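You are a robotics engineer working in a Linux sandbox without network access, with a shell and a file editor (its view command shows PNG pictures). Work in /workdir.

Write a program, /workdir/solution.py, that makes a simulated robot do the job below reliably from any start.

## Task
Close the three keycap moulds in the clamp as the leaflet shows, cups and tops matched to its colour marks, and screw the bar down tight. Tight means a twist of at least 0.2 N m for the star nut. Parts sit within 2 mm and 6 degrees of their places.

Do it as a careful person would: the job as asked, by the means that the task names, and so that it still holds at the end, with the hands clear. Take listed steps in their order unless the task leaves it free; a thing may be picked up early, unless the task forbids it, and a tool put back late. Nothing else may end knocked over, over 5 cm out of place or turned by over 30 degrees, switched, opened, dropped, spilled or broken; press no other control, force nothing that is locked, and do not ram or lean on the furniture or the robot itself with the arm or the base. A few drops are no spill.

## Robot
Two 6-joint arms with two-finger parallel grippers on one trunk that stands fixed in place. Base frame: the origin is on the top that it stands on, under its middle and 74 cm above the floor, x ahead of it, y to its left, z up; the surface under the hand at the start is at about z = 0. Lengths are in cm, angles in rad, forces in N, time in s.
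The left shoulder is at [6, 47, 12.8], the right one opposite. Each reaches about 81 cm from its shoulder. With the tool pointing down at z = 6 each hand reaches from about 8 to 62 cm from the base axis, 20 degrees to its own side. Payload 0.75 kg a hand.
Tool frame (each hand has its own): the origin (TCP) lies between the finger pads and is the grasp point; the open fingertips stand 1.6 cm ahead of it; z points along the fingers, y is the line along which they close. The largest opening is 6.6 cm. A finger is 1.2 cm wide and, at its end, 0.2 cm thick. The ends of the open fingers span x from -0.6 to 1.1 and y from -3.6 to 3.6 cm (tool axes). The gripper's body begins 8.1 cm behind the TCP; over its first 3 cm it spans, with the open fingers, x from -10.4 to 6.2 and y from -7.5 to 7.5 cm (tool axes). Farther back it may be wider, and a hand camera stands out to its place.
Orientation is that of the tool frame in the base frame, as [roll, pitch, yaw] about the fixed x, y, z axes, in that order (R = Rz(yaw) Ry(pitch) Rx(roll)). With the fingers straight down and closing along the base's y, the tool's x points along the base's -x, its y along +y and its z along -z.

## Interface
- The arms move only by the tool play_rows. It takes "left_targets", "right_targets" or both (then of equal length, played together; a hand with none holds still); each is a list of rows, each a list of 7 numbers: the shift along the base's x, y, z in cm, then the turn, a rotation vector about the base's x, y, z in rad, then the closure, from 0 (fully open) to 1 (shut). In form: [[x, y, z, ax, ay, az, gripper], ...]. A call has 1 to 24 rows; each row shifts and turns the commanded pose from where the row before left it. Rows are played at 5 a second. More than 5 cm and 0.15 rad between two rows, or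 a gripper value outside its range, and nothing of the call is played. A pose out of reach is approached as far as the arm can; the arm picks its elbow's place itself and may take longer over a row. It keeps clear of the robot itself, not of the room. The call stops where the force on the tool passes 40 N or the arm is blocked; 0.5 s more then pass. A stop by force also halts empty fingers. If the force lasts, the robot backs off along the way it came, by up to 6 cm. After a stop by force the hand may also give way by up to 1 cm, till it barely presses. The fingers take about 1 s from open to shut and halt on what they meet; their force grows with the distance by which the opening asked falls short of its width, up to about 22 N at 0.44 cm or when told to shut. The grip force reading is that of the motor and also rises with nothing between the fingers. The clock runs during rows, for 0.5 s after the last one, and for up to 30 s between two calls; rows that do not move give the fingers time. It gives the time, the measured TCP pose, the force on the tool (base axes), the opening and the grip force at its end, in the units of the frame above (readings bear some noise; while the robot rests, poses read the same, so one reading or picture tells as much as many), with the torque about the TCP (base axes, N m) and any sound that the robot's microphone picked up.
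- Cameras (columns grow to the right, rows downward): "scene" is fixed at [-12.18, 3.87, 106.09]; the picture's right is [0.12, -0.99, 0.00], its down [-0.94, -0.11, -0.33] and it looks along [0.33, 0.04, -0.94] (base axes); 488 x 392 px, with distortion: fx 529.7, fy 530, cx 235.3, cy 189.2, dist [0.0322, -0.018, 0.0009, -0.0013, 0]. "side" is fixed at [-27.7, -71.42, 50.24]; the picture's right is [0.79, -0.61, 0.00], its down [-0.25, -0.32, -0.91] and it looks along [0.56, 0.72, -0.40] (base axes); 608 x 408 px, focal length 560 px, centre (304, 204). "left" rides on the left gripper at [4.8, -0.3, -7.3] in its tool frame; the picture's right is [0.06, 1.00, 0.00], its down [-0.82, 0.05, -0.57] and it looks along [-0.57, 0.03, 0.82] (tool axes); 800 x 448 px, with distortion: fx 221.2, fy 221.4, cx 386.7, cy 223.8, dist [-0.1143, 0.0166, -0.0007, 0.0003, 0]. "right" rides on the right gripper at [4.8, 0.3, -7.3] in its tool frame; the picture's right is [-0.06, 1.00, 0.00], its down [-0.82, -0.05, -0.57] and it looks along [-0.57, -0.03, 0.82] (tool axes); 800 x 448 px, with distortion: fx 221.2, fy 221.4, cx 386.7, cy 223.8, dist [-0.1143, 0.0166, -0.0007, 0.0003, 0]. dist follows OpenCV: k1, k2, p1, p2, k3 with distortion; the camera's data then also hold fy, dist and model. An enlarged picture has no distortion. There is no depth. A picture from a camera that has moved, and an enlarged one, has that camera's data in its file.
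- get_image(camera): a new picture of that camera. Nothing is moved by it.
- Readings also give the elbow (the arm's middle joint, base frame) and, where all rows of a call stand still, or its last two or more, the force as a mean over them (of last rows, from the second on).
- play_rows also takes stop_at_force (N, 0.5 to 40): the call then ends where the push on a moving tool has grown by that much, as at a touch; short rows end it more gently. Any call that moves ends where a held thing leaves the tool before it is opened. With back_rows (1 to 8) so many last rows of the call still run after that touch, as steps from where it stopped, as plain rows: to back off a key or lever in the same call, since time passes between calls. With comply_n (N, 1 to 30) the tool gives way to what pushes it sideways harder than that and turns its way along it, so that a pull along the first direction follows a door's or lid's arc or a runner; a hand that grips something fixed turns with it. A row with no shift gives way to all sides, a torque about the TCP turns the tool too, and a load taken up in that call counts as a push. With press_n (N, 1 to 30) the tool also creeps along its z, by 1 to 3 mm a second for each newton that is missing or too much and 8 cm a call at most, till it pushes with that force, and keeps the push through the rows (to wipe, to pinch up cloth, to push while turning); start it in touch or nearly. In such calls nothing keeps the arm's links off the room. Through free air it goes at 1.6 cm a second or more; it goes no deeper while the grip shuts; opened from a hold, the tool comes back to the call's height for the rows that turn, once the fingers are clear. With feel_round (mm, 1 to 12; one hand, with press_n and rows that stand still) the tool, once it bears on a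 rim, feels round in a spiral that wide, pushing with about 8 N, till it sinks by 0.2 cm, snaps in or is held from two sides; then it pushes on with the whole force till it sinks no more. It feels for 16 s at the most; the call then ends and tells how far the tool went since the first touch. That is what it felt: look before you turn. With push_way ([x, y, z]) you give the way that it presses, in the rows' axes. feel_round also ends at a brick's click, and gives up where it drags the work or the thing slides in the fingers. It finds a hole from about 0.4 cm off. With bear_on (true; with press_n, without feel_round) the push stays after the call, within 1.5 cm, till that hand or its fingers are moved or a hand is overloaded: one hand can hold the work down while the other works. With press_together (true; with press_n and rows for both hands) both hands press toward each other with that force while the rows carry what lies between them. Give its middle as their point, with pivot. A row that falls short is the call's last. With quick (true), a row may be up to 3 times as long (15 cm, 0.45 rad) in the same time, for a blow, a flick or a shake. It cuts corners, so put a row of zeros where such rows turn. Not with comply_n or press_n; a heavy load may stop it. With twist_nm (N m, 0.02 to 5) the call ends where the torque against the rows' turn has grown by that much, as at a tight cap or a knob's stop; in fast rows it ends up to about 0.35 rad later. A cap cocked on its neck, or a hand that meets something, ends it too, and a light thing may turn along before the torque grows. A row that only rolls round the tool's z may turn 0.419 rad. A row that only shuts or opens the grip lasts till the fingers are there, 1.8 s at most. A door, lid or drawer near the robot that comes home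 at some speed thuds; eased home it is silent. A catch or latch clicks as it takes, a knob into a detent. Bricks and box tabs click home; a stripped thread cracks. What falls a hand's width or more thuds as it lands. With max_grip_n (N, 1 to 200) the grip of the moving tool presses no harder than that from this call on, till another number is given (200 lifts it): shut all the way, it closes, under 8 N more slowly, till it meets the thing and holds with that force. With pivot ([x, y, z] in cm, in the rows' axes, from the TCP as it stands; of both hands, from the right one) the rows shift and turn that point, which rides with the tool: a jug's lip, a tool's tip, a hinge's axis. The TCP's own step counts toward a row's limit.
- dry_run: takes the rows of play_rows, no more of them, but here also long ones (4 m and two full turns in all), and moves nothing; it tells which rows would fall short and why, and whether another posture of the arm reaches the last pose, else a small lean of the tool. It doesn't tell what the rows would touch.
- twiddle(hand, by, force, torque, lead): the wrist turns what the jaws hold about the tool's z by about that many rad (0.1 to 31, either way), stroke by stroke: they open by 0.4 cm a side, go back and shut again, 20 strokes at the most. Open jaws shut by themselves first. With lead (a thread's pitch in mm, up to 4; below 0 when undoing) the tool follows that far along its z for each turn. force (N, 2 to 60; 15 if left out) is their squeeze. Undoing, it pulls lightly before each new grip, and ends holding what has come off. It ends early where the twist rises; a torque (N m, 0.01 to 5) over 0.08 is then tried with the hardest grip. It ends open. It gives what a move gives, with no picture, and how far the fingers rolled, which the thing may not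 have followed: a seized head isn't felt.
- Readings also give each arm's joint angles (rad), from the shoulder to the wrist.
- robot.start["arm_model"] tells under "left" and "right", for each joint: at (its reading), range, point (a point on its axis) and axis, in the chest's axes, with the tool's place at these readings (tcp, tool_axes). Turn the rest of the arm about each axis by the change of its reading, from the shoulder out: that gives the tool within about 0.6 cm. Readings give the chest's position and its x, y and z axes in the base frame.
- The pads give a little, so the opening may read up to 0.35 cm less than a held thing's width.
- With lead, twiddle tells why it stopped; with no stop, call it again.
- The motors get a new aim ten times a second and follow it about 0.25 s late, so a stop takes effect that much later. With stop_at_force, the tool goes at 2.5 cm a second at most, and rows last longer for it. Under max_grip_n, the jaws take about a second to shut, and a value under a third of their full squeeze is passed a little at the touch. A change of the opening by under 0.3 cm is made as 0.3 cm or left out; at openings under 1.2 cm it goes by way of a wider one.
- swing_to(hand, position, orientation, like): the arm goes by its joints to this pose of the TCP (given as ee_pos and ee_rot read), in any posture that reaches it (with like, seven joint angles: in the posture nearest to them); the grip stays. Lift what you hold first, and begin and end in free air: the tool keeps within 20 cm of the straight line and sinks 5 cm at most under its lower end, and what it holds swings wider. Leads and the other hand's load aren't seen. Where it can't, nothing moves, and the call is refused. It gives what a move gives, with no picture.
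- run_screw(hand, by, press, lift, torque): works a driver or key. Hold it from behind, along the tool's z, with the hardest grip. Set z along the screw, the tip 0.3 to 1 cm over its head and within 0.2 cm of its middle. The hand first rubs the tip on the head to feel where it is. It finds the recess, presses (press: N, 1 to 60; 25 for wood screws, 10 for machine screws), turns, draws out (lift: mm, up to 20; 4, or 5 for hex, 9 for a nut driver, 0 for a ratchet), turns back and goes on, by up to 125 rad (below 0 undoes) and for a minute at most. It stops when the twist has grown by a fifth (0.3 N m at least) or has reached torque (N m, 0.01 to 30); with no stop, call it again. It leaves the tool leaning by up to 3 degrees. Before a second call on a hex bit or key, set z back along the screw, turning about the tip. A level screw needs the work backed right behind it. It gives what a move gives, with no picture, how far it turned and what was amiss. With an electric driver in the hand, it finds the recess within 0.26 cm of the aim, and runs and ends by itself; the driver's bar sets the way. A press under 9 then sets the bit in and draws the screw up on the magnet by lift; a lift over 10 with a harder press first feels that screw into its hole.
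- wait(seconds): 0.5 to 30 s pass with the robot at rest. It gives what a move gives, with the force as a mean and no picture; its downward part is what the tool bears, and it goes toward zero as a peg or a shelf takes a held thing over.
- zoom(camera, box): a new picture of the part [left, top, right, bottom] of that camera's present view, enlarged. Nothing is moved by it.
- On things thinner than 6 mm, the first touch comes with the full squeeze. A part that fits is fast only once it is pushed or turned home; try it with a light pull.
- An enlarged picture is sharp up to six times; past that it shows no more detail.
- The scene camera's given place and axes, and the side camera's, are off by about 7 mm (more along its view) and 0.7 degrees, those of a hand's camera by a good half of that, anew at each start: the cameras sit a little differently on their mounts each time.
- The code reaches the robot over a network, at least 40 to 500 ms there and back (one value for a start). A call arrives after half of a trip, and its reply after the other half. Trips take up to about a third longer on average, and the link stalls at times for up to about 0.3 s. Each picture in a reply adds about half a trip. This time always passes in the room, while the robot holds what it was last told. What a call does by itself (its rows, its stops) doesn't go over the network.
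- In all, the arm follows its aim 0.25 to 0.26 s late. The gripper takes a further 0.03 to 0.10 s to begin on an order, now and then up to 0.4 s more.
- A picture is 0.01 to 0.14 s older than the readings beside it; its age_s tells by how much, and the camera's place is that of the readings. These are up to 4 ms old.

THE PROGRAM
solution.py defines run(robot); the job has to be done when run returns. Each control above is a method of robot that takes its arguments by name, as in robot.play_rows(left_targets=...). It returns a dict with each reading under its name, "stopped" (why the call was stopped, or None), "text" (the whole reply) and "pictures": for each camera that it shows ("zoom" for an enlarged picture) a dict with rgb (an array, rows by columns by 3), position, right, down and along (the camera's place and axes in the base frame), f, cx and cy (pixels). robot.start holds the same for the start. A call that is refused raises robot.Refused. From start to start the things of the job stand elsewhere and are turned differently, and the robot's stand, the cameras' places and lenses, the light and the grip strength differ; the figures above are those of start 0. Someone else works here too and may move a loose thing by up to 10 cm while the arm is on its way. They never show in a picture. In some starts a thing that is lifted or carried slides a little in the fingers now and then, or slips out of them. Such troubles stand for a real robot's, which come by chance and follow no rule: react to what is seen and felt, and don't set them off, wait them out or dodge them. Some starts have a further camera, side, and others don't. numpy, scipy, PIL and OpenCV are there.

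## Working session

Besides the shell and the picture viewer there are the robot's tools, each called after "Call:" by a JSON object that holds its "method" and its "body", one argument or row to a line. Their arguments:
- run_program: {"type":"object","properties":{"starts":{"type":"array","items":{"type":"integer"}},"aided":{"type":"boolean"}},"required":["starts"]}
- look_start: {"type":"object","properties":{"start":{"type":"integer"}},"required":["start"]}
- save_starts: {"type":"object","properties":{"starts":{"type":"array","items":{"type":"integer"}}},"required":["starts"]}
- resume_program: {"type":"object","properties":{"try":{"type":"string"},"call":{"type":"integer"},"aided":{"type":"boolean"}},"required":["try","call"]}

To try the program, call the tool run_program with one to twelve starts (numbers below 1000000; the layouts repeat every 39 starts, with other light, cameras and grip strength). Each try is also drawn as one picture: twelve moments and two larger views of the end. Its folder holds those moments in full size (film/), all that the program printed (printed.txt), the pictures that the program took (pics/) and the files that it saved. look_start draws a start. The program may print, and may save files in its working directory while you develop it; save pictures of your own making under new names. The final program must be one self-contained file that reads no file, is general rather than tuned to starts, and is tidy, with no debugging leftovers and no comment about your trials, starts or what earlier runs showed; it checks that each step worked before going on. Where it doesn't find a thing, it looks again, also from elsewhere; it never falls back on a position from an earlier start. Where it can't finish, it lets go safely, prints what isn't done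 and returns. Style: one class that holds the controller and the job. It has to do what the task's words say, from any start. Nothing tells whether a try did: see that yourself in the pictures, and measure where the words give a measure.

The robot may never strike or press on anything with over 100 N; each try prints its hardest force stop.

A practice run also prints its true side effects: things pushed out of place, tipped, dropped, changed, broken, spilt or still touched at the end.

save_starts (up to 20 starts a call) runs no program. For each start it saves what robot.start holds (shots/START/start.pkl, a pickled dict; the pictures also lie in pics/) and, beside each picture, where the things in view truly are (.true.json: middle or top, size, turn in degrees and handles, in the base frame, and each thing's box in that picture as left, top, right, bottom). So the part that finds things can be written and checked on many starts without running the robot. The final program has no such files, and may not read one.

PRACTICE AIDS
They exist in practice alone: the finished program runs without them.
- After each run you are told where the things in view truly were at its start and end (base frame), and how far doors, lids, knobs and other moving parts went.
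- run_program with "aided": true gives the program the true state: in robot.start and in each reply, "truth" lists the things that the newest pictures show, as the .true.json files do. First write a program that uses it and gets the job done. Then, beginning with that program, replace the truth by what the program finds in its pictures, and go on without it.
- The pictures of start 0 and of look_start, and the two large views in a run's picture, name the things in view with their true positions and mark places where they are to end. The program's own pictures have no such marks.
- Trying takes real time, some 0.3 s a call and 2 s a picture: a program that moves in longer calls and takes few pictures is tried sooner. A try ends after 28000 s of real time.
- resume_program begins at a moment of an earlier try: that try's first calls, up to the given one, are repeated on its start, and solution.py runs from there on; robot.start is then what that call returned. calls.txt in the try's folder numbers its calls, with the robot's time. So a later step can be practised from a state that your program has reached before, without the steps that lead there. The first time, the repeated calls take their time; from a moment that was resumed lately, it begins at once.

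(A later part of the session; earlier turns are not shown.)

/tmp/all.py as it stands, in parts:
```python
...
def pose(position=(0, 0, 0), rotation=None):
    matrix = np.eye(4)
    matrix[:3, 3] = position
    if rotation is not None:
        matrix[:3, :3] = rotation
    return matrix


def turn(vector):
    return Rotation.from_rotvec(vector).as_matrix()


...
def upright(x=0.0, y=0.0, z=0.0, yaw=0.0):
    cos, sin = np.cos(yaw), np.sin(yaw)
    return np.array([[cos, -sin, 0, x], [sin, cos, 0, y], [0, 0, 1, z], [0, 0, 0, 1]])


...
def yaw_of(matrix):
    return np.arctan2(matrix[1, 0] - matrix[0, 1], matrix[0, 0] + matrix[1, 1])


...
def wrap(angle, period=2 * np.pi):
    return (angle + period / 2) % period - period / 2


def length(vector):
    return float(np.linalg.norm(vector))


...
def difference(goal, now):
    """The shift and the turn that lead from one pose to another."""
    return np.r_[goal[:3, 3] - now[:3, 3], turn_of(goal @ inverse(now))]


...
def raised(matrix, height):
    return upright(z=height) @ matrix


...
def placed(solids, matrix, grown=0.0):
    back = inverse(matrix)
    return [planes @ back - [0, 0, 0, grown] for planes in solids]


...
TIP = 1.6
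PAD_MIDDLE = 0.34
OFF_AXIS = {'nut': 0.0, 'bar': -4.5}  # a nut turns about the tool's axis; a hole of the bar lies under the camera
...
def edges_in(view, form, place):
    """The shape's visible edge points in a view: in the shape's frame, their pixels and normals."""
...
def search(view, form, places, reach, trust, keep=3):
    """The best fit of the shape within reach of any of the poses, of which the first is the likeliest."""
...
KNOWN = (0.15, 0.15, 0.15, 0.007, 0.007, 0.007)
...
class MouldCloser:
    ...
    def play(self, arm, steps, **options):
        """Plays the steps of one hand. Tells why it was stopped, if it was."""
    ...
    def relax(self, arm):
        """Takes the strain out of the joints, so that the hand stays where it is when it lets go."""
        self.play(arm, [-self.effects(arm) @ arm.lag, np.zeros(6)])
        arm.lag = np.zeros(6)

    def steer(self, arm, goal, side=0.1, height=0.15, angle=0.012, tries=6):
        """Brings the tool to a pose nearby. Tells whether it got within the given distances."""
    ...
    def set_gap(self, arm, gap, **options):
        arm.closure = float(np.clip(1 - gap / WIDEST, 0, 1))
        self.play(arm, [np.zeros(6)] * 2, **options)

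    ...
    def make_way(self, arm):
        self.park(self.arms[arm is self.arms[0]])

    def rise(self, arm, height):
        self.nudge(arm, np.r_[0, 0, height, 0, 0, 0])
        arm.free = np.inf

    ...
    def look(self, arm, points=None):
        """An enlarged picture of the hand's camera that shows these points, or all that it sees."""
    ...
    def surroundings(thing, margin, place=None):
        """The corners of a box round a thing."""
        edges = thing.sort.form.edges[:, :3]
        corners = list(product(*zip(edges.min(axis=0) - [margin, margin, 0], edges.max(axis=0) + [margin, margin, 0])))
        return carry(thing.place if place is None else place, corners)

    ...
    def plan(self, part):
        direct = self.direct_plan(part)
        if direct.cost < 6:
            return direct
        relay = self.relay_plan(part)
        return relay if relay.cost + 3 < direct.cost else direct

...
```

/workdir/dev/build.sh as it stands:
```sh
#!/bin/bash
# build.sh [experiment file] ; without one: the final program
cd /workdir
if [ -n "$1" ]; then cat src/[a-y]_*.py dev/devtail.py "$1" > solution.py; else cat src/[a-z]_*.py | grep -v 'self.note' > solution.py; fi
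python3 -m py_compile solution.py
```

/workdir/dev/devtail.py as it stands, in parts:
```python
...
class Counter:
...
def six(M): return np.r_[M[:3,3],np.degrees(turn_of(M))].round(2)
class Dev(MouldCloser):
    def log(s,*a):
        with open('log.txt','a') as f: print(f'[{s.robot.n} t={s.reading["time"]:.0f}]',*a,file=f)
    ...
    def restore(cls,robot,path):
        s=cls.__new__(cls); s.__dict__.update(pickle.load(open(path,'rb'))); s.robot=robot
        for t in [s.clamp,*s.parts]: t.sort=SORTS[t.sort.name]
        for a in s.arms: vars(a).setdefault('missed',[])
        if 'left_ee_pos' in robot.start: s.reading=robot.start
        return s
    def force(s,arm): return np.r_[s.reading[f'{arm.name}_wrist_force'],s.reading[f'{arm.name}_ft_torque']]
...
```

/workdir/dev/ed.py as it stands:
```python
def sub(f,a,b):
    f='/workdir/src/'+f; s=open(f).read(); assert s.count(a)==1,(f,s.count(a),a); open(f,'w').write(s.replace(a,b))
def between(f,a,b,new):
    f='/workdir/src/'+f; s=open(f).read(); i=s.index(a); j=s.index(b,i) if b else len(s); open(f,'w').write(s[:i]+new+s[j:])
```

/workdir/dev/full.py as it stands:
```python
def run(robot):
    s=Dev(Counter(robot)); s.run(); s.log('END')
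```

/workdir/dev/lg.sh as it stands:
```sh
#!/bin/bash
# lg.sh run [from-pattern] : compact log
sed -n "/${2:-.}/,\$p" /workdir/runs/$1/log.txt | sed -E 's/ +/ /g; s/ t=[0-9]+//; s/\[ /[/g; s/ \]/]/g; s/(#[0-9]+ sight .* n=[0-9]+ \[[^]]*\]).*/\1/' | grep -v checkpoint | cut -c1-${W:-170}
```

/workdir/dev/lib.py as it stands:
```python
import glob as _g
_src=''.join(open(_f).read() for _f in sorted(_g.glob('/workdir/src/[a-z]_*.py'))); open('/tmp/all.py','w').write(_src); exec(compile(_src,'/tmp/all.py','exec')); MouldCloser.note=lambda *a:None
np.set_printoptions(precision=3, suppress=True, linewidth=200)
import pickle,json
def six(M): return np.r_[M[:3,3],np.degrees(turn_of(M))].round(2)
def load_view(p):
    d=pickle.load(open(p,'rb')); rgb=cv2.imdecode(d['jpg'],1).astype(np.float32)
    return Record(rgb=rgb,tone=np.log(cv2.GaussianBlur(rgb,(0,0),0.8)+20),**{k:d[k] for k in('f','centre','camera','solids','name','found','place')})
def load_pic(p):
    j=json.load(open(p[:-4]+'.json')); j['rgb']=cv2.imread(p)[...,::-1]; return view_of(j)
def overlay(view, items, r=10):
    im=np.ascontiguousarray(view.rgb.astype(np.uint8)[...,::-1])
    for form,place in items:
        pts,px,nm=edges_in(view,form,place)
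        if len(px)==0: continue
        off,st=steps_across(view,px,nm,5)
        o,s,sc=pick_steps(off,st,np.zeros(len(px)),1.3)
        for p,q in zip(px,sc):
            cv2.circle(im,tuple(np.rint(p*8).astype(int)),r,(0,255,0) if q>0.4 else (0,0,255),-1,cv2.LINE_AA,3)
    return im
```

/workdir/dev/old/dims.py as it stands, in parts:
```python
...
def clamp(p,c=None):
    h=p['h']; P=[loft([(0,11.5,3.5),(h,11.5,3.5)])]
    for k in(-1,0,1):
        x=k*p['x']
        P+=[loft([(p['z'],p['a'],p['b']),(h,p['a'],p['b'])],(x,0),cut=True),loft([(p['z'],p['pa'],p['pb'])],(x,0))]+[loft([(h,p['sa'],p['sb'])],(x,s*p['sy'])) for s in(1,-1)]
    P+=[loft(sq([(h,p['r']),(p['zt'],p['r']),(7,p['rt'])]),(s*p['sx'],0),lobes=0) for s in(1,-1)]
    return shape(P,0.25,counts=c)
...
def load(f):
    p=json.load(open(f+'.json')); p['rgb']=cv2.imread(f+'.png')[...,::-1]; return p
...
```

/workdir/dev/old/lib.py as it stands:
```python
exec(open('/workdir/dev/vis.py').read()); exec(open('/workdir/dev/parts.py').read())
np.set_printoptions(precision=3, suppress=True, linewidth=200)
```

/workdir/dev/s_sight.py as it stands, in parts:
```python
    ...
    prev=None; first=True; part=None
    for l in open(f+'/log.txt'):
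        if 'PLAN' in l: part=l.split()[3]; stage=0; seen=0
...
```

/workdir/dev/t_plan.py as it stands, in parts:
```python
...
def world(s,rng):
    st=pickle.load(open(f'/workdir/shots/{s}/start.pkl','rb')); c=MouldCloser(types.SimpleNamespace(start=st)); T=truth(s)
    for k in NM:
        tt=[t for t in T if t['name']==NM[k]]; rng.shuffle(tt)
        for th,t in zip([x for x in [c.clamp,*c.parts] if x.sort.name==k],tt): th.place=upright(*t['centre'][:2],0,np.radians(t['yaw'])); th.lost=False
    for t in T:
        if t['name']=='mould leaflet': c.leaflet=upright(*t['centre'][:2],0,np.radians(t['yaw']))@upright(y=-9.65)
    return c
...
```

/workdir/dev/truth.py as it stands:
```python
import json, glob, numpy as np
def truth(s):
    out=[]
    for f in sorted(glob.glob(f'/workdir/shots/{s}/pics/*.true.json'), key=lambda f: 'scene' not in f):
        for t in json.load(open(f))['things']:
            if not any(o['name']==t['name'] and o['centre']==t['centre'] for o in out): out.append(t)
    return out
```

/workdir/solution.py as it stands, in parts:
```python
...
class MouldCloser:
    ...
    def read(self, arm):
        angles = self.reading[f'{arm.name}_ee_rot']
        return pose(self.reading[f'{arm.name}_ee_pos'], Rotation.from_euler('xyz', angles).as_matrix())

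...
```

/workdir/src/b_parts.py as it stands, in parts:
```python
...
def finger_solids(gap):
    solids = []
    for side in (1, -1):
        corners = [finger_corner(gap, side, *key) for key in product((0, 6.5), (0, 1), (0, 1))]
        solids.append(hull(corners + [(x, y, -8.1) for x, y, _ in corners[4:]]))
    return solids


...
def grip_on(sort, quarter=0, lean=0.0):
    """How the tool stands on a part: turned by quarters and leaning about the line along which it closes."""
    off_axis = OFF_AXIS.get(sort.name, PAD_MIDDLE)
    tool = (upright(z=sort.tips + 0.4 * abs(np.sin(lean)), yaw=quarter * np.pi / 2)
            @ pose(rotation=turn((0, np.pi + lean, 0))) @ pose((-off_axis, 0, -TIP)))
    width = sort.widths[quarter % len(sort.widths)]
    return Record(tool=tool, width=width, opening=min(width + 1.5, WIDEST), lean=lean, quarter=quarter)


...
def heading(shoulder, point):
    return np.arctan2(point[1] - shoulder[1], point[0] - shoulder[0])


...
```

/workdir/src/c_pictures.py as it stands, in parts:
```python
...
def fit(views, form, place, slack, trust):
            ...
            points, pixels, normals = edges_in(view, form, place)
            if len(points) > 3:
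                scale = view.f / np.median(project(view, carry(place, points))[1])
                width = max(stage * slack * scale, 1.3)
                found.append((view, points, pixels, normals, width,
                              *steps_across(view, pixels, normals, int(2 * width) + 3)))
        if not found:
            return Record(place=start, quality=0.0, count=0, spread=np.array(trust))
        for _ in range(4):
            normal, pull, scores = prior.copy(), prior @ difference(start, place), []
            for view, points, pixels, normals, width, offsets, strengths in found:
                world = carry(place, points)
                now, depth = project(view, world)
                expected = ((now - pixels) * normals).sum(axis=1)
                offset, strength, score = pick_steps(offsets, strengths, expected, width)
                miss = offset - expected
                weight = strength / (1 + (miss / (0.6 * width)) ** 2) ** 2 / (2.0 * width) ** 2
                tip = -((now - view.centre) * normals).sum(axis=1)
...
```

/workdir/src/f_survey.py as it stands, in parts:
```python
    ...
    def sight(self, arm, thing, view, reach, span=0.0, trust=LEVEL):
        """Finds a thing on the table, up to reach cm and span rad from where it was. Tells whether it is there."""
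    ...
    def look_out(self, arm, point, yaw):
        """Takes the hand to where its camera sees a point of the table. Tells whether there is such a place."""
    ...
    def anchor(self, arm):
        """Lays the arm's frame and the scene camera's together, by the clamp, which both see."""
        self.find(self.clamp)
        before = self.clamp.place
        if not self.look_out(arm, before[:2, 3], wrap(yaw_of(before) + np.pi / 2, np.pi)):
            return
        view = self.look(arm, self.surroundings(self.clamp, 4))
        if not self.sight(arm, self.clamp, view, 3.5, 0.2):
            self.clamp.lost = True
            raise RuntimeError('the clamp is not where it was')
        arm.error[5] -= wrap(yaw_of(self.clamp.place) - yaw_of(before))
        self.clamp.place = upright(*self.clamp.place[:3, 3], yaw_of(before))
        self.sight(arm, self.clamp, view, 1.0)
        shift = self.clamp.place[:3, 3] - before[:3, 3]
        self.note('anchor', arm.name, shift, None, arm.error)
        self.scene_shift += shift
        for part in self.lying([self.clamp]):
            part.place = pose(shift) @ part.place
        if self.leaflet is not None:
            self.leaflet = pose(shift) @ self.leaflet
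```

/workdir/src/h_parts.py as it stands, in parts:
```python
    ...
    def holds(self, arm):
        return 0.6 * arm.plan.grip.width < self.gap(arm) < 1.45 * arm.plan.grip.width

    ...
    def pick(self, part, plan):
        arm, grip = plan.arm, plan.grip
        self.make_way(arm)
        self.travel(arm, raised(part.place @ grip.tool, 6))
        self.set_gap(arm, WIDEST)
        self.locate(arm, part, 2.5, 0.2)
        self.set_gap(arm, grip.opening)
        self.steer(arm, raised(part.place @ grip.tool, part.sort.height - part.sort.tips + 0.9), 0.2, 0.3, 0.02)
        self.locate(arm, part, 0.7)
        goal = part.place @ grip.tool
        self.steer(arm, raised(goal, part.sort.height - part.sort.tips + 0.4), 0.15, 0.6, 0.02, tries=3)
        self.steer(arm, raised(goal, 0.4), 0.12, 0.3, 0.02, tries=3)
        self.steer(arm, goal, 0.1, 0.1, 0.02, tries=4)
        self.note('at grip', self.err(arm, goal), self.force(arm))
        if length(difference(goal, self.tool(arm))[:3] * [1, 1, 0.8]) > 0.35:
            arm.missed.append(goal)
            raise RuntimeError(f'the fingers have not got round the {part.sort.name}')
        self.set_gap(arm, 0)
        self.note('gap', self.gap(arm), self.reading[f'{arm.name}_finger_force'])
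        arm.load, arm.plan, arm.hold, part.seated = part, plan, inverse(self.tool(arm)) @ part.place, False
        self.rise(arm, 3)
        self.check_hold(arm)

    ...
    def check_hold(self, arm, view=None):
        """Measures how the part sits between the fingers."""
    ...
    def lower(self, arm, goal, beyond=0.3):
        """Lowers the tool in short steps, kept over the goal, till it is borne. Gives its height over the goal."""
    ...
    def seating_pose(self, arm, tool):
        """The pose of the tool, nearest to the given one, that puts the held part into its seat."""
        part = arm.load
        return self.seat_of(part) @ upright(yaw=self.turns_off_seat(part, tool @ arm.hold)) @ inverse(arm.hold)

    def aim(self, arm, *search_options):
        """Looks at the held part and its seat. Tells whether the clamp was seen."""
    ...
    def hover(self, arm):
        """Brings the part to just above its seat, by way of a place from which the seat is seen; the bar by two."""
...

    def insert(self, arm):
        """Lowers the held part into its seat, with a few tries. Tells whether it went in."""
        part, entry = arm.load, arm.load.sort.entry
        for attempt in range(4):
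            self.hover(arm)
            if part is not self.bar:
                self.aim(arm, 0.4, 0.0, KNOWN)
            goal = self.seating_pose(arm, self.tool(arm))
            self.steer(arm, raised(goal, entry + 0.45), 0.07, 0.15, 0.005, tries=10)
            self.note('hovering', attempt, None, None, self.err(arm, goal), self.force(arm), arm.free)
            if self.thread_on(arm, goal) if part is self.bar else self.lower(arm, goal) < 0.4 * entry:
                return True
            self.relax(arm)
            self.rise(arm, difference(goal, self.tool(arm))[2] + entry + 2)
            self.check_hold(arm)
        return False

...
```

View /tmp/t.jpg

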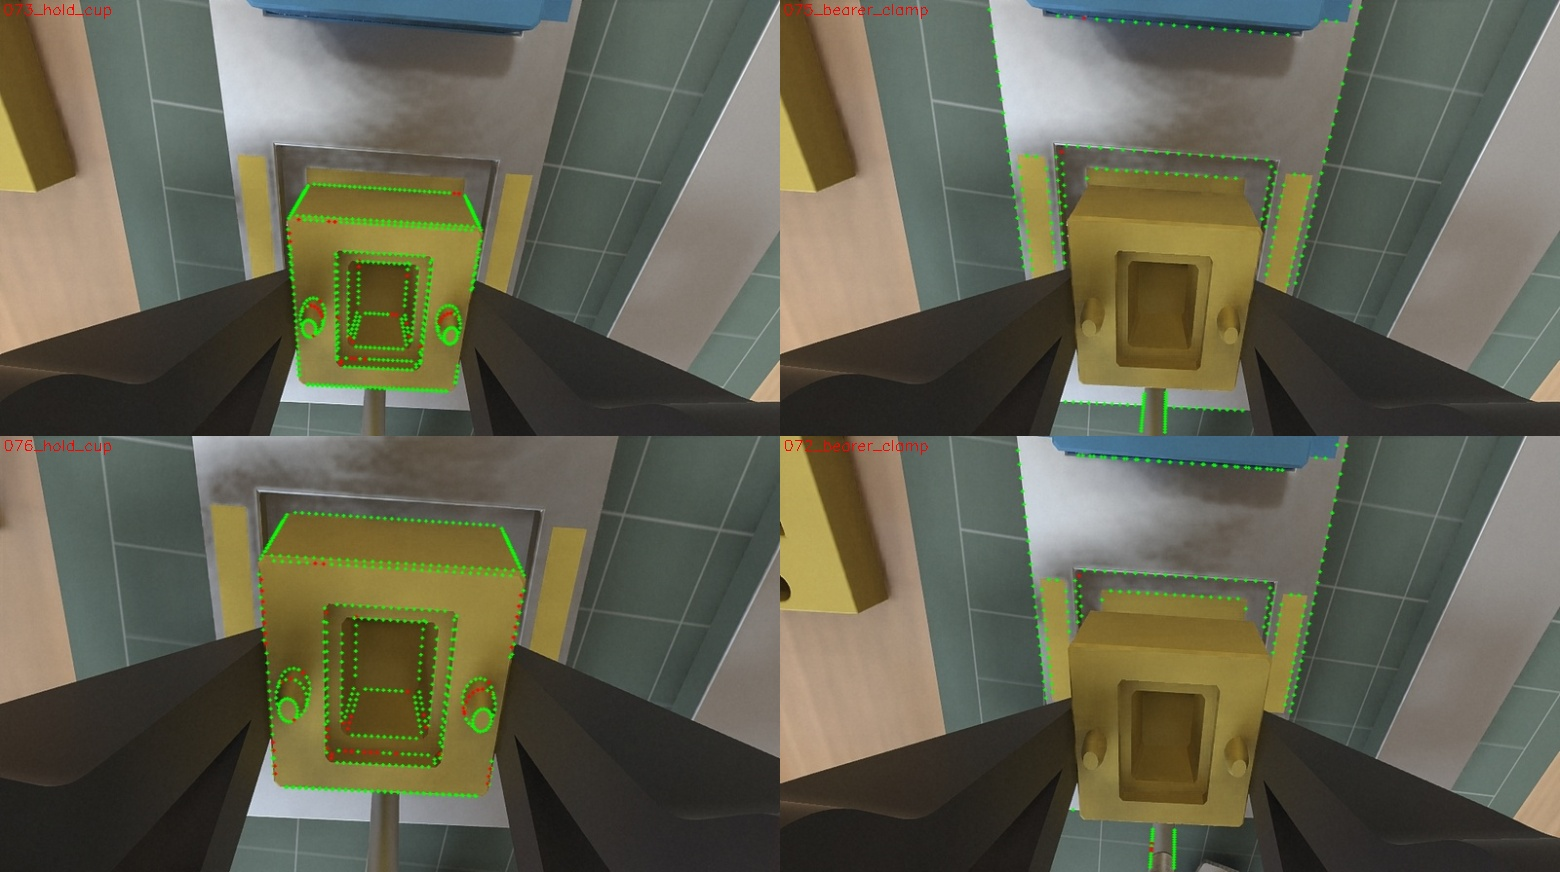

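```bash
cd /workdir; cp -r src src_old4; cat dev/ed.py; python3 - <<'E'
import sys; sys.path.insert(0,'dev')
from ed import *
sub('b_parts','''    off_axis = OFF_AXIS.get(sort.name, PAD_MIDDLE)
    tool = (upright(z=sort.tips + 0.4 * abs(np.sin(lean)), yaw=quarter * np.pi / 2)
            @ pose(rotation=turn((0, np.pi + lean, 0))) @ pose((-off_axis, 0, -TIP)))
''','''    tips = (OFF_AXIS.get(sort.name, PAD_MIDDLE) - PAD_MIDDLE, 0, sort.tips + 0.4 * abs(np.sin(lean)))
    tool = upright(yaw=quarter * np.pi / 2) @ pose(tips, turn((0, np.pi + lean, 0))) @ pose((-PAD_MIDDLE, 0, -TIP))
''')
E
ls runs/057_start61/ck_held*; cat dev/x30.py; cat dev/t_plan.py
```

```text
def sub(f,a,b):
    f='/workdir/src/'+f; s=open(f).read(); assert s.count(a)==1,(f,s.count(a),a); open(f,'w').write(s.replace(a,b))
def between(f,a,b,new):
    f='/workdir/src/'+f; s=open(f).read(); i=s.index(a); j=s.index(b,i) if b else len(s); open(f,'w').write(s[:i]+new+s[j:])
runs/057_start61/ck_heldbar882.pkl
runs/057_start61/ck_heldcore483.pkl
runs/057_start61/ck_heldcore569.pkl
runs/057_start61/ck_heldcore652.pkl
runs/057_start61/ck_heldcup103.pkl
runs/057_start61/ck_heldcup187.pkl
runs/057_start61/ck_heldcup288.pkl
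runs/057_start61/ck_heldcup396.pkl
runs/057_start61/ck_heldcup50.pkl
runs/057_start61/ck_heldnut1040.pkl
runs/057_start61/ck_heldnut958.pkl
runs/057_start61/ck_heldtop698.pkl
runs/057_start61/ck_heldtop746.pkl
runs/057_start61/ck_heldtop829.pkl
OFF2=0.012
def run(robot):
    s=Dev.restore(Counter(robot),'/workdir/runs/049_start50/ck_heldbar522.pkl'); s.robot.n=522
    arm=next(a for a in s.arms if a.load); part=s.bar
    note=s.note; s.note=lambda tag,*a: None if tag in('sight',) else note(tag,*a)
    low=s.lower; k=[0]
    def lower(arm,goal,b):
        k[0]+=b>0; true=s.clamp.place; near=np.sign((inverse(true)@s.tool(arm))[0,3])*10.2
        return low(arm,swivelled(true,near,OFF2*(k[0]==1))@inverse(true)@goal,b)
    s.lower=lower; s.checkpoint=lambda n:None
    s.attempt(part); s.log(part.seated)
from lib import *
from truth import truth
import pickle,time,sys,types
NM={'clamp':'mould clamp','cup':'mould cup','core':'stem core','top':'mould top','bar':'pressure bar','nut':'star nut'}
def world(s,rng):
    st=pickle.load(open(f'/workdir/shots/{s}/start.pkl','rb')); c=MouldCloser(types.SimpleNamespace(start=st)); T=truth(s)
    for k in NM:
        tt=[t for t in T if t['name']==NM[k]]; rng.shuffle(tt)
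        for th,t in zip([x for x in [c.clamp,*c.parts] if x.sort.name==k],tt): th.place=upright(*t['centre'][:2],0,np.radians(t['yaw'])); th.lost=False
    for t in T:
        if t['name']=='mould leaflet': c.leaflet=upright(*t['centre'][:2],0,np.radians(t['yaw']))@upright(y=-9.65)
    return c
if __name__=='__main__':
  for s in map(int,sys.argv[1:]):
    c=world(s,np.random.default_rng(s)); out=[]; t=time.time()
    for p in c.parts:
        if p is c.cores[0]: c.share_out(c.cores)
        if p is c.nuts[0]: c.share_out(c.nuts)
        txt=p.sort.name[:3]
        for k in range(3):
            pl=c.plan(p)
            if pl.cost==np.inf: txt+=f':FAIL{p.place[:2,3]}'; break
            txt+=f":{pl.arm.name[0]}{pl.cost:.0f}"+(f"/{pl.grip.lean}" if pl.grip.lean else '')
            if pl.spot is None: break
            p.place=pl.spot; txt+=f"({pl.spot[0,3]:.0f},{pl.spot[1,3]:.0f})"
        p.place=c.seat_of(p); p.seated=True
        if txt.count(':')>1 or pl.cost>3: out.append(txt)
    print(s,f'{time.time()-t:.0f}s',' '.join(out),flush=True)Traceback (most recent call last):
  File "<stdin>", line 3, in <module>
  File "/workdir/dev/ed.py", line 2, in sub
    f='/workdir/src/'+f; s=open(f).read(); assert s.count(a)==1,(f,s.count(a),a); open(f,'w').write(s.replace(a,b))
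                           ~~~~^^^
FileNotFoundError: [Errno 2] No such file or directory: '/workdir/src/b_parts'
```

```bash
cd /workdir; python3 - <<'E'
import sys; sys.path.insert(0,'dev')
from ed import *
sub('b_parts.py','''    off_axis = OFF_AXIS.get(sort.name, PAD_MIDDLE)
    tool = (upright(z=sort.tips + 0.4 * abs(np.sin(lean)), yaw=quarter * np.pi / 2)
            @ pose(rotation=turn((0, np.pi + lean, 0))) @ pose((-off_axis, 0, -TIP)))
''','''    tips = (OFF_AXIS.get(sort.name, PAD_MIDDLE) - PAD_MIDDLE, 0, sort.tips + 0.4 * abs(np.sin(lean)))
    tool = upright(yaw=quarter * np.pi / 2) @ pose(tips, turn((0, np.pi + lean, 0))) @ pose((-PAD_MIDDLE, 0, -TIP))
''')
between('f_survey.py',"        if not self.look_out(arm, before[:2, 3], wrap(","        arm.error[5] -=",'''        outward = heading(arm.shoulder, before[:2, 3])
        if not self.look_out(arm, before[:2, 3], outward + 0.5 * wrap(yaw_of(before) + np.pi / 2 - outward, np.pi)):
            return
        for reach in (3.5, 8):
            view = self.look(arm, self.surroundings(self.clamp, reach + 0.5))
            if self.sight(arm, self.clamp, view, reach, 0.2):
                break
        else:
            self.clamp.lost = True
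            raise RuntimeError('the clamp is not where it was')
''')
sub('h_parts.py','''        if length(difference(goal, self.tool(arm))[:3] * [1, 1, 0.8]) > 0.35:
            arm.missed.append(goal)
            raise RuntimeError(f'the fingers have not got round the {part.sort.name}')
        self.set_gap(arm, 0)
''','''        if length(difference(goal, self.tool(arm))[:3] * [1, 1, 0.8]) < 0.35:
            self.set_gap(arm, 0)
        if arm.closure < 1 or not self.holds(arm):
            arm.missed.append(goal)
            raise RuntimeError(f'the fingers have not got round the {part.sort.name}')
''')
sub('h_parts.py','''        arm, grip = plan.arm, plan.grip
        self.make_way(arm)
''','''        arm, grip = plan.arm, plan.grip
        arm.plan = plan
        self.make_way(arm)
''')
sub('h_parts.py',"arm.load, arm.plan, arm.hold, part.seated = part, plan, inverse","arm.load, arm.hold, part.seated = part, inverse")
E
cat > dev/t_anchor.py <<'E'
from t_plan import *
for s in range(39):
    c=world(s,np.random.default_rng(s)); out=[]
    for arm in c.arms:
        got=[]; c.make_way=lambda a:None; c.travel=lambda a,t:got.append(t)
        before=c.clamp.place; outward=heading(arm.shoulder,before[:2,3])
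        if not c.look_out(arm,before[:2,3],outward+0.5*wrap(yaw_of(before)+np.pi/2-outward,np.pi)): out.append('none'); continue
        t=got[0]; v=Record(rgb=np.zeros((448,800,3)),f=200,centre=np.array([390,224]),camera=t@arm.mount,solids=placed(finger_solids(6.6),t,0.08))
        out.append('n=%4d d=%2.0f z=%.0f'%(len(edges_in(v,c.clamp.sort.form,before)[0]),length(t[:2,3]-before[:2,3]),t[2,3]))
    print(s,before[:2,3].round(),*out,sep=' | ')
E
cd dev; python3 t_anchor.py
```

```text
0 | [22.  1.] | n=1031 d= 3 z=18 | n=1094 d= 3 z=18
1 | [25.  5.] | n=1110 d= 3 z=18 | n= 855 d= 6 z=18
2 | [25.  0.] | n=1086 d= 3 z=18 | n=1081 d= 3 z=18
3 | [26. -3.] | n=1084 d= 3 z=18 | n=1094 d= 3 z=18
4 | [26. -0.] | n=1102 d= 3 z=18 | n=1068 d= 3 z=18
5 | [25.  0.] | n=1085 d= 3 z=18 | n=1083 d= 3 z=18
6 | [23. 12.] | n=1105 d= 3 z=18 | n= 803 d=12 z=18
7 | [21. -4.] | n=1103 d= 3 z=18 | n=1000 d= 3 z=18
8 | [24.  1.] | n=1009 d= 3 z=18 | n=1101 d= 3 z=18
9 | [25.  0.] | n=1085 d= 3 z=18 | n=1081 d= 3 z=18
10 | [25. -3.] | n=1027 d= 3 z=18 | n=1101 d= 3 z=18
11 | [20.  7.] | n=1060 d= 3 z=18 | n= 893 d= 6 z=18
12 | [20. -9.] | n= 862 d= 9 z=18 | n=1072 d= 3 z=18
13 | [26. -1.] | n=1078 d= 3 z=18 | n=1094 d= 3 z=18
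14 | [26.  7.] | n=1108 d= 3 z=18 | n= 849 d= 9 z=18
15 | [23. -3.] | n= 997 d= 3 z=18 | n=1100 d= 3 z=18
16 | [26.  9.] | n=1101 d= 3 z=18 | n= 888 d= 9 z=18
17 | [23. -2.] | n=1061 d= 3 z=18 | n=1080 d= 3 z=18
18 | [22.  7.] | n=1054 d= 3 z=18 | n= 963 d= 6 z=18
19 | [25.  4.] | n=1105 d= 3 z=18 | n= 857 d= 6 z=18
20 | [25. -8.] | n= 839 d= 9 z=18 | n=1102 d= 3 z=18
21 | [27.  4.] | n=1103 d= 3 z=18 | n= 947 d= 6 z=18
22 | [24. 11.] | n=1076 d= 3 z=18 | n= 889 d= 9 z=18
23 | [24.  7.] | n=1108 d= 3 z=18 | n= 853 d= 6 z=18
24 | [27.  2.] | n=1106 d= 3 z=18 | n=1059 d= 3 z=18
25 | [26.  2.] | n=1093 d= 3 z=18 | n=1091 d= 3 z=18
26 | [25. 10.] | n=1085 d= 3 z=18 | n= 887 d= 9 z=18
27 | [23. -2.] | n=1074 d= 3 z=18 | n=1065 d= 3 z=18
28 | [26. 13.] | n=1107 d= 3 z=18 | n= 823 d=12 z=18
29 | [ 27. -11.] | n= 857 d=12 z=18 | n=1098 d= 3 z=18
30 | [26.  1.] | n=1075 d= 3 z=18 | n=1093 d= 3 z=18
31 | [25. -3.] | n=1071 d= 3 z=18 | n=1093 d= 3 z=18
32 | [26.  3.] | n=1094 d= 3 z=18 | n=1085 d= 3 z=18
33 | [ 20. -20.] | n=1196 d=18 z=18 | n=1220 d= 3 z=18
34 | [26. 10.] | n=1106 d= 3 z=18 | n= 825 d=12 z=18
35 | [ 22. -14.] | n= 826 d=12 z=18 | n=1096 d= 3 z=18
36 | [ 18. -23.] | n=1063 d=21 z=18 | n=1258 d= 3 z=18
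37 | [23. -1.] | n=1105 d= 3 z=18 | n=1020 d= 3 z=18
38 | [25. -1.] | n=1078 d= 3 z=18 | n=1090 d= 3 z=18
```

```bash
cd /workdir; cat > dev/x31.py <<'E'
def run(robot):
    s=Dev.restore(Counter(robot),'/workdir/runs/057_start61/ck_heldcup187.pkl'); s.robot.n=187
    arm=next(a for a in s.arms if a.load); part=arm.load; entry=part.sort.entry
    note=s.note; s.note=lambda tag,*a: None if tag in('sight','hold','bearer','lower') else note(tag,*a)
    def rel(): return (s.rel(part,s.tool(arm)@arm.hold)*[10,10,10,1,1,1]).round(1)
    for off in [(0,0),(0.06,0),(-0.06,0),(0.12,0),(-0.12,0),(0.2,0),(-0.2,0),(0,0),(0.04,0),(-0.04,0)]:
        s.hover(arm); s.aim(arm,0.4,0.0,KNOWN)
        goal=s.seating_pose(arm,s.tool(arm))@pose((*off,0))
        s.steer(arm,raised(goal,entry+0.45),0.07,0.15,0.005,tries=10)
        h=s.lower(arm,goal)
        s.log('OFF',off,'h %.2f'%h,rel(),s.force(arm))
        if h>0.4*entry:
            s.aim(arm,0.4,0.0,KNOWN); s.log('   seen',rel()); c0=s.clamp.place
            s.play(arm,[np.zeros(6)]*2,press_n=4,feel_round=2)
            s.log('   felt',rel(),s.force(arm),s.reading['text'][:260].replace('\n',' '))
        s.aim(arm,0.4,0.0,KNOWN); s.log('   seen',rel(),six(s.clamp.place))
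        s.relax(arm); s.rise(arm,difference(goal,s.tool(arm))[2]+entry+2); s.check_hold(arm)
E
dev/build.sh dev/x31.py
```

```text
(no output)
```

Call:
{"method": "resume_program", "body": {
  "try": "057_start61",
  "call": 187
}}

```text
start 61: the program ran to its end; ended at 518 s after 204 calls; force stops 0; side effects: cast cup yellow is still touched; picture: runs/058_start61/film.png
truly, at the start (base frame, cm): mould clamp middle [23.5, 10.6, 3.5], turned -85.0 degrees; mould cup middle [33.4, 27.9, 1.4], turned -54.0 degrees; mould cup middle [22.0, 40.1, 1.4], turned 7.0 degrees; mould cup middle [2.8, 13.5, 1.4], turned 152.0 degrees; stem core middle [27.0, -4.7, 1.2], turned -108.0 degrees; stem core middle [7.6, -0.4, 1.2], turned -7.0 degrees; stem core middle [43.6, 0.9, 1.2], turned 138.0 degrees; mould top middle [14.1, 6.7, 0.8], turned 5.0 degrees; mould top middle [16.5, -6.2, 0.8], turned 100.0 degrees; mould top middle [26.0, -17.9, 0.8], turned 105.0 degrees; pressure bar middle [32.4, 9.7, 0.5], turned -91.0 degrees; star nut middle [12.3, 34.4, 0.7], turned -141.0 degrees; star nut middle [37.0, -5.0, 0.7], turned -169.0 degrees; mould leaflet middle [49.2, 26.5, 13.3], turned -92.0 degrees; volume knob middle [34.2, 55.1, 0.8], turned -90.0 degrees; pad keycap middle [29.4, 55.1, 0.6], turned -88.0 degrees
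truly, at the end (base frame, cm): mould clamp middle [23.5, 10.6, 3.5], turned -85.0 degrees; mould cup middle [23.4, 10.6, 2.2], turned 95.0 degrees; mould cup middle [24.2, 4.7, 4.6], turned -86.0 degrees; mould cup middle [22.9, 16.5, 2.2], turned 95.0 degrees; stem core middle [27.0, -4.7, 1.2], turned -108.0 degrees; stem core middle [7.6, -0.4, 1.2], turned -7.0 degrees; stem core middle [43.6, 0.9, 1.2], turned 138.0 degrees; mould top middle [14.1, 6.7, 0.8], turned 5.0 degrees; mould top middle [16.5, -6.2, 0.8], turned 100.0 degrees; mould top middle [26.0, -17.9, 0.8], turned 105.0 degrees; pressure bar middle [32.4, 9.7, 0.5], turned -91.0 degrees; star nut middle [12.3, 34.4, 0.7], turned -141.0 degrees; star nut middle [37.0, -5.0, 0.7], turned -169.0 degrees; mould leaflet middle [49.2, 26.5, 13.3], turned -92.0 degrees
```

```bash
cd /workdir; W=330 dev/lg.sh 058_start61
```

```text
[204] OFF (0, 0) h 0.64 [1. -0.4 6.4 0.1 -0. 0.1] [0. -1. 8.7 0.08 0.2 0.]
[205] seen [0.9 -0.2 6.1 0.2 0.1 0.2]
[206] stopped stopped in row 2 (left hand): it sank and bears again, or is held from two sides; the commanded pose is now the measured one 3.23 [1.3 -2.9 0.7 0.13 0.09 0.03]
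[206] felt [-0.4 -0.4 0.2 0.3 0.4 -0.1] [1.3 -2.9 0.7 0.13 0.09 0.03] time: 273.1 left_ee_pos: [24.15, 4.02, 3.29] left_ee_rot: [3.092, -0.017, 1.637] left_wrist_force: [1.3, -2.9, 0.7] left_mean force: [0.02, -0.74, 6.12] left_ft_torque: [0.13, 0.09, 0.03] left_finger_gap: 3.23 left_finger_force: 26.1 left_joint angles: [1.192,
[207] seen [-0.5 -0.4 0.9 0.3 0.6 -0.] [23.74 10.5 -0. -0.01 0.01 94.25]
[227] OFF (0.06, 0) h 0.03 [-0.1 -0.2 0.3 0.1 -0.2 -0.1] [0.5 -0.3 12.5 0.46 0.33 -0.06]
[228] seen [-0.2 -0.1 0.4 0.1 0.2 0.] [23.75 10.51 -0. -0.01 0.01 94.22]
[249] OFF (-0.06, 0) h 0.63 [2.2 1. 6.3 0.3 -0.7 0.1] [-1.5 5.8 7.2 -0.16 0.07 -0.02]
[250] seen [2.1 1.1 6.3 0.2 -0.8 0.1]
[251] stopped stopped in row 2 (left hand): it sank and bears again, or is held from two sides; the commanded pose is now the measured one 3.23 [1. -1.4 2.5 0.01 0.04 0.]
[251] felt [-0.7 0. 0.4 -0.3 0.6 0.5] [1. -1.4 2.5 0.01 0.04 0.] time: 330.0 left_ee_pos: [24.21, 4.07, 3.27] left_ee_rot: [3.1, -0.024, 1.647] left_wrist_force: [1.0, -1.4, 2.5] left_mean force: [-0.39, 1.51, 5.85] left_ft_torque: [0.01, 0.04, 0.0] left_finger_gap: 3.23 left_finger_force: 26.0 left_joint angles: [1.19, 0.5
[252] seen [-0.9 -0.2 0.3 -0.3 0.6 0.5] [23.74 10.5 -0. -0.01 0. 94.28]
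[272] OFF (0.12, 0) h 0.06 [-0.7 -0.2 0.5 0.2 -0.5 -0.1] [-0.6 -0.1 9.5 0.16 0.16 -0.01]
[273] seen [-1.1 -0.3 0.4 0.2 0. -0.] [23.75 10.52 0. -0.02 0.02 94.25]
[288] OFF (-0.12, 0) h 0.05 [-0. 0.2 0.6 0. 0.4 -0.] [-0.3 3.2 15.9 0.56 0.49 -0.16]
[289] seen [0. 0.6 0.6 -0. 0.6 0.] [23.72 10.53 -0. -0.02 0.02 94.27]
[311] OFF (0.2, 0) h 0.09 [-1. 0.3 0.8 0.2 -0.3 0.2] [1.6 -2.9 11.7 0.43 0.36 -0.08]
[312] seen [-1. 0.7 0.7 0.2 0. 0.4] [23.74 10.53 0. -0.02 0.01 94.24]
[330] OFF (-0.2, 0) h 0.62 [2.4 -0.2 6.1 0.1 -0.5 0.1] [-0.3 -1. 12.5 0.05 0.26 -0.04]
[331] seen [2.5 0.1 6.3 0.1 -0.5 0.1]
[332] felt [-0.5 -1.6 1.1 1.2 -0.7 0.5] [-1.8 2.7 4.5 -0.05 0.02 0.] time: 428.3 left_ee_pos: [23.98, 4.1, 3.34] left_ee_rot: [3.075, 0.0, 1.648] left_wrist_force: [-1.8, 2.7, 4.5] left_mean force: [0.25, -0.91, 5.78] left_ft_torque: [-0.05, 0.02, 0.0] left_finger_gap: 3.22 left_finger_force: 26.0 left_joint angles: [1.201, 0.4
[333] seen [-0.7 -1.8 1. 1.2 -0.6 0.6] [23.74 10.52 0. -0.03 0.03 94.27]
[348] OFF (0, 0) h 0.06 [0. -0.3 0.6 0. -0.4 -0.2] [1.6 -0.8 11.4 0.43 0.28 -0.09]
[349] seen [-0. -0. 0.6 0. -0.4 -0.] [23.73 10.52 0. -0.04 0.04 94.35]
[365] OFF (0.04, 0) h 0.50 [0.4 -0.2 5. 0.1 -0.6 -0.1] [-0.8 -1. 11.2 0.06 0.28 0.]
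[366] seen [0.3 -0.1 4.8 0.2 -0.7 -0.]
[367] felt [-0.9 0.5 0.5 0.4 -0.6 -0.1] [-1.5 3. 6.1 0.01 0.06 -0.17] time: 479.0 left_ee_pos: [24.24, 4.14, 3.31] left_ee_rot: [3.088, 0.0, 1.637] left_wrist_force: [-1.5, 3.0, 6.1] left_mean force: [0.03, -1.3, 5.96] left_ft_torque: [0.01, 0.06, -0.17] left_finger_gap: 3.23 left_finger_force: 25.4 left_joint angles: [1.19, 0.4
[368] seen [-0.9 0.7 0.7 0.4 -0. -0.1] [23.72 10.54 0. -0.01 0.02 94.28]
[385] OFF (-0.04, 0) h 0.59 [0.3 0.2 5.9 -0.1 -0.1 0.1] [2.8 -1.1 10.2 0.04 0.26 -0.13]
[386] seen [0.4 0.4 5.6 -0.1 0.1 0.2]
[387] felt [-0.3 0.1 0.4 0.6 0.2 0.2] [-1.5 2.6 7.7 0.32 0.29 0.02] time: 514.7 left_ee_pos: [24.19, 4.09, 3.28] left_ee_rot: [3.087, -0.004, 1.642] left_wrist_force: [-1.5, 2.6, 7.7] left_mean force: [0.24, 0.04, 6.13] left_ft_torque: [0.32, 0.29, 0.02] left_finger_gap: 3.23 left_finger_force: 25.9 left_joint angles: [1.192, 
[388] seen [-0.7 0.3 0.6 0.5 0.7 0.3] [23.72 10.54 0. 0. 0. 94.24]
```

```bash
cd /workdir; python3 - <<'E'
import sys; sys.path.insert(0,'dev')
from ed import *
sub('h_parts.py','''    def insert(self, arm):
''','''    def set_in(self, arm, goal):
        """Lowers the held part; a cup that lands on its pocket's rim is felt into it. Tells whether it went in."""
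        sort, height = arm.load.sort, self.lower(arm, goal)
        if sort.name == 'cup' and 0.4 < height / sort.entry < 1.4:
            self.play(arm, [np.zeros(6)] * 2, press_n=4, feel_round=2)
            height = difference(self.tool(arm), goal)[2]
            self.note('FELT', height)
        return height < 0.4 * sort.entry

    def insert(self, arm):
''')
sub('h_parts.py',"else self.lower(arm, goal) < 0.4 * entry:","else self.set_in(arm, goal):")
E
grep -H MISHAP runs/*/log.txt | sed -E 's/\[[0-9]+ t=[0-9]+\] //; s#runs/##; s#/log.txt##' | cut -c1-110 | sort | uniq -c | tail -70; grep -l "SEATED nut" runs/*/log.txt | wc -l
```

```text
      1 030_start0:MISHAP the clamp is not where it was
      4 030_start1:MISHAP the clamp is not where it was
      1 030_start1:MISHAP the nut is not in the right hand
      1 030_start1:MISHAP the right hand was stopped on its way: stopped in row 1 (right hand): the force on the tool 
      1 030_start1:MISHAP the right hand was stopped on its way: stopped in row 24 (right hand): the force on the tool
      6 030_start2:MISHAP the clamp is not where it was
      1 041_start45:MISHAP the cup is not where it was
      1 041_start46:MISHAP the cup is not where it was
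     10 041_start46:MISHAP the nut is not in the right hand
      1 041_start48:MISHAP the core is not where it was
      1 041_start49:MISHAP the bar is not in the right hand
      4 041_start49:MISHAP the clamp is not where it was
      1 041_start49:MISHAP the cup is not where it was
      2 041_start51:MISHAP the core is not where it was
      1 041_start51:MISHAP the cup is not where it was
      1 041_start52:MISHAP the clamp is not where it was
      1 041_start52:MISHAP the top is not where it was
      1 041_start53:MISHAP the core is not where it was
      1 048_start50:MISHAP the bar is not where it was
      1 057_start55:MISHAP the core is not where it was
      1 057_start55:MISHAP the cup is not where it was
      1 057_start56:MISHAP the cup is not where it was
      1 057_start59:MISHAP the cup is not where it was
     10 057_start60:MISHAP the bar is not in the right hand
      1 057_start60:MISHAP the cup is not where it was
      1 057_start62:MISHAP the fingers have not got round the core
      1 057_start63:MISHAP the core is not where it was
      4 057_start72:MISHAP the clamp is not where it was
     10 057_start75:MISHAP the clamp is not where it was
25
```

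```bash
cd /workdir; python3 - <<'E'
import glob,re,numpy as np
for f in sorted(glob.glob('runs/05[7]*/log.txt')+glob.glob('runs/041*/log.txt')):
    prev=''
    for l in open(f):
        if ' hold ' in l:
            v=np.array(re.findall(r'\[([^][]*)\]',l)[-1].split(),float)
            if (np.abs(v[:3]).max()>1.5 or np.abs(v[3:]).max()>3) and ' gap ' not in prev and 'lower' not in prev and 'ENDS' not in prev and 'stopped' not in prev: print(f[5:17],l.split()[0],l.split()[4],v,re.search(r'q=\S+',l)[0])
        if 'checkpoint' not in l: prev=l
E
dev/lg.sh 041_start49 'PLAN bar' | head -12; dev/lg.sh 057_start62 | grep -B5 -A6 MISHAP
```

```text
041_start43/ [479 bar [-1.7 -0.   0.7  0.   0.2 -0.1] q=0.85
041_start44/ [270 cup [ 0.   0.1  2.4 -0.4 -0.1 -0.1] q=0.80
041_start44/ [328 core [ 0.2  0.1  2.3 -0.2  0.3  0. ] q=0.84
041_start44/ [580 bar [-0.2  0.3  2.9 -0.   0.3  0.4] q=0.84
041_start45/ [193 core [ 0.   0.1  2.5 -0.4 -0.4 -0. ] q=0.86
041_start45/ [525 nut [ 0.2 -0.8 -0.1  3.3 -0.  -5.8] q=0.60
041_start45/ [528 nut [-0.2  0.7  0.5 -3.1  0.7 -7.5] q=0.84
041_start48/ [91 cup [ 0.2  0.1  2.3 -0.3  0.4 -0.1] q=0.81
041_start48/ [137 cup [-0.   0.1  7.7 -0.1  1.1 -0. ] q=0.83
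041_start48/ [270 core [ 0.2  0.2  3.1 -0.4  0.2  0. ] q=0.88
041_start48/ [485 top [-0.3  0.1  3.7  0.  -3.   0.3] q=0.80
041_start49/ [109 cup [-0.3 -0.1  2.5  0.3 -1.   0. ] q=0.81
041_start49/ [219 core [ 0.3  0.1  2.9 -0.2  0.3 -0.2] q=0.82
041_start49/ [429 top [-0.2 -0.1  4.   0.2 -2.1  0.2] q=0.88
041_start49/ [514 bar [ 0.6  0.1  2.1 -0.   0.1 -0.1] q=0.88
041_start49/ [519 bar [-1.8 -0.2  0.8 -0.   0.1  0.1] q=0.88
041_start49/ [565 nut [ -0.2  -0.1   0.6   0.2  -0.1 -10.6] q=0.84
041_start50/ [670 bar [ 0.1  1.3  1.7  0.  -0.4 -1. ] q=0.94
041_start50/ [801 bar [-1.7 -0.2  0.2 -0.   0.5  0. ] q=0.81
041_start52/ [564 bar [-1.6 -0.2  0.6  0.   0.2 -0. ] q=0.82
041_start53/ [130 cup [ 0.2  0.1  2.8 -0.2  0.5 -0.1] q=0.82
041_start53/ [603 bar [-0.9 -0.2  2.3  0.   0.3 -0. ] q=0.82
057_start56/ [49 cup [-0.4 -0.2  5.   0.5 -1.4  0. ] q=0.79
057_start57/ [104 cup [ 0.2 -0.1  2.   0.4  0.3 -0. ] q=0.83
057_start59/ [483 top [-0.6 -0.1  3.4  0.4 -3.  -0.2] q=0.78
057_start60/ [103 cup [-0.2  0.   5.1 -0.2 -1.1  0. ] q=0.82
057_start62/ [592 bar [ 0.4  0.   3.3  0.   4.  -0. ] q=0.78
057_start63/ [264 core [-0.  -0.   2.2  0.1 -0.  -0.2] q=0.79
057_start63/ [325 core [ 0.   0.   1.6 -0.1  0.2 -0.1] q=0.84
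057_start63/ [594 bar [ 1.1  0.4  4.8  0.   4.6 -0.5] q=0.80
057_start63/ [632 bar [ 3.  -0.2  7.8 -0.   9.2 -0. ] q=0.85
057_start64/ [89 cup [-0.7  0.2  2.6 -0.7 -2.7  0. ] q=0.84
[452] PLAN bar 0.23954892224557872 ('right', 0, False)
[457] #110 sight bar [34.17 -2.66 0.05 0.06 -0.12 87.12] q=0.97 n=190 [0.3 2.24 1.02 0.87 1.64 0.11]
[461] #111 sight bar [34.12 -2.7 -0. 0.15 -0.17 87.41] q=0.97 n=180 [0.27 2.24 0.61 0.6 1.58 0.11]
[467] at grip [0.2 -0.9 0.8 -0.4 0.1 -0.] [5.3 10.3 -2.1 -0.04 0.1 -0.09]
[468] gap 2.94 28.0
[471] #112 hold bar [34.13 -2.6 2.33 -0.22 0.91 87.49] q=0.90 n=243 [0.1 0.69 0.41 0.29 0.27 0.06] [-0.5 0.5 0.4 -0. -0. -0.1]
[472] stopped stopped in row 6 (right hand): the held thing left the tool; the commanded pose is now the measured one 0.0 [-4.7 -9.9 -3.1 0.1 0. 0.03]
[472] MISHAP the bar is not in the right hand
[487] discovered bar [34.704 -2.44] 0.8773248158752212
[487] leaflet [40.74 22.59 0. -0. -0. -90.36]
[487] PLAN bar 0.5257314167366297 ('right', 0, False)
[491] #113 sight bar [34.57 -2.54 0.02 -0.09 0.05 88.67] q=0.97 n=189 [0.28 2.23 0.99 0.85 1.64 0.11]
[272] lower [0. 0.4 -2.3 0.4 -0. -0.2] [0.2 2. 10.6 0.24 -0.01 0.]
[275] PLAN core 0.07785522089438955 ('left', 0, False)
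[279] #65 sight core [10.22 10.18 -0. -0.14 -1.03 0.85] q=0.87 n=246 [0.13 0.25 0.7 0.47 0.44 0.49]
[283] #66 sight core [10.13 10.22 -0.03 -0.05 -0.32 0.97] q=0.88 n=273 [0.08 0.13 0.3 0.37 0.27 0.27]
[290] at grip [-1.7 2.9 -3.2 0.5 0.2 -0.4] [1.4 -6.5 -1.3 0.11 0.02 0.05]
[290] MISHAP the fingers have not got round the core
[291] PLAN core 0.21467317819423765 ('left', 0, False)
[295] #67 sight core [10.04 10.22 0.02 0.16 0.13 0.8] q=0.86 n=256 [0.31 0.13 0.76 0.45 0.51 0.51]
[299] #68 sight core [10.1 10.18 -0.02 0.13 -0.04 1.] q=0.88 n=282 [0.13 0.08 0.3 0.26 0.36 0.27]
[304] at grip [-0.4 0.5 -0.3 0.2 -0.1 -0.1] [0.4 -0.1 2.7 0.08 -0.02 -0.06]
[305] gap 1.18 33.2
[307] #69 hold core [10.1 10.17 2.87 -0.1 -0.04 1.22] q=0.77 n=170 [0.14 0.17 0.39 0.46 0.59 0.54] [-0.4 -0.6 0.2 0. -0.1 -0.2]
```

```bash
cd /workdir; dev/build.sh; wc solution.py; grep -nE "note\(|checkpoint|self\.log|six\(|self\.err|self\.force|self\.rel\b|open\(|pickle" solution.py; awk 'length>125' solution.py | wc -l; python3 - <<'E'
import ast,collections
src=open('/workdir/solution.py').read(); t=ast.parse(src)
import re
for n in ast.walk(t):
    if isinstance(n,ast.FunctionDef):
        if len(re.findall(r'\b'+n.name+r'\b',src))<2: print('unused def',n.name)
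        st={x.id for x in ast.walk(n) if isinstance(x,ast.Name) and isinstance(x.ctx,ast.Store)}|{a.arg for a in n.args.args}
        ld={x.id for x in ast.walk(n) if isinstance(x,ast.Name) and isinstance(x.ctx,ast.Load)}
        if st-ld-{'_','self'}: print(n.name,st-ld-{'_','self'})
for n in t.body:
    if isinstance(n,ast.Assign):
        for x in n.targets:
            if isinstance(x,ast.Name) and len(re.findall(r'\b'+x.id+r'\b',src))<2: print('unused',x.id)
E
cd dev; (python3 t_plan.py $(seq 0 19) > /tmp/p1 & python3 t_plan.py $(seq 20 38) > /tmp/p2; wait); cat /tmp/p1 /tmp/p2 | grep -E "bar|FAIL" | cut -c1-200
```

```text
 1654  9709 82475 solution.py
0
unused def __init__
insert {'attempt'}
3 2s cup:l1(14,6):r0 cor:r4 bar:r4
21 3s top:r4/0.35(14,-6):l0 bar:l4
36 6s cup:l2/0.2(34,-4):r0 cup:l3/-0.2(34,-2):r0 cup:l2/-0.2(34,-2):r0 cor:l1(18,0):r0 bar:l1(26,2):r0 nut:l1(14,6):r0
```

```bash
cd /workdir; python3 - <<'E'
import sys; sys.path.insert(0,'dev')
from ed import *
sub('h_parts.py','''        for attempt in range(4):
            self.hover(arm)''','''        for _ in range(4):
            self.hover(arm)''')
sub('h_parts.py',"self.note('hovering', attempt, None","self.note('hovering', _, None")
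E
dev/build.sh dev/full.py
```

```text
(no output)
```

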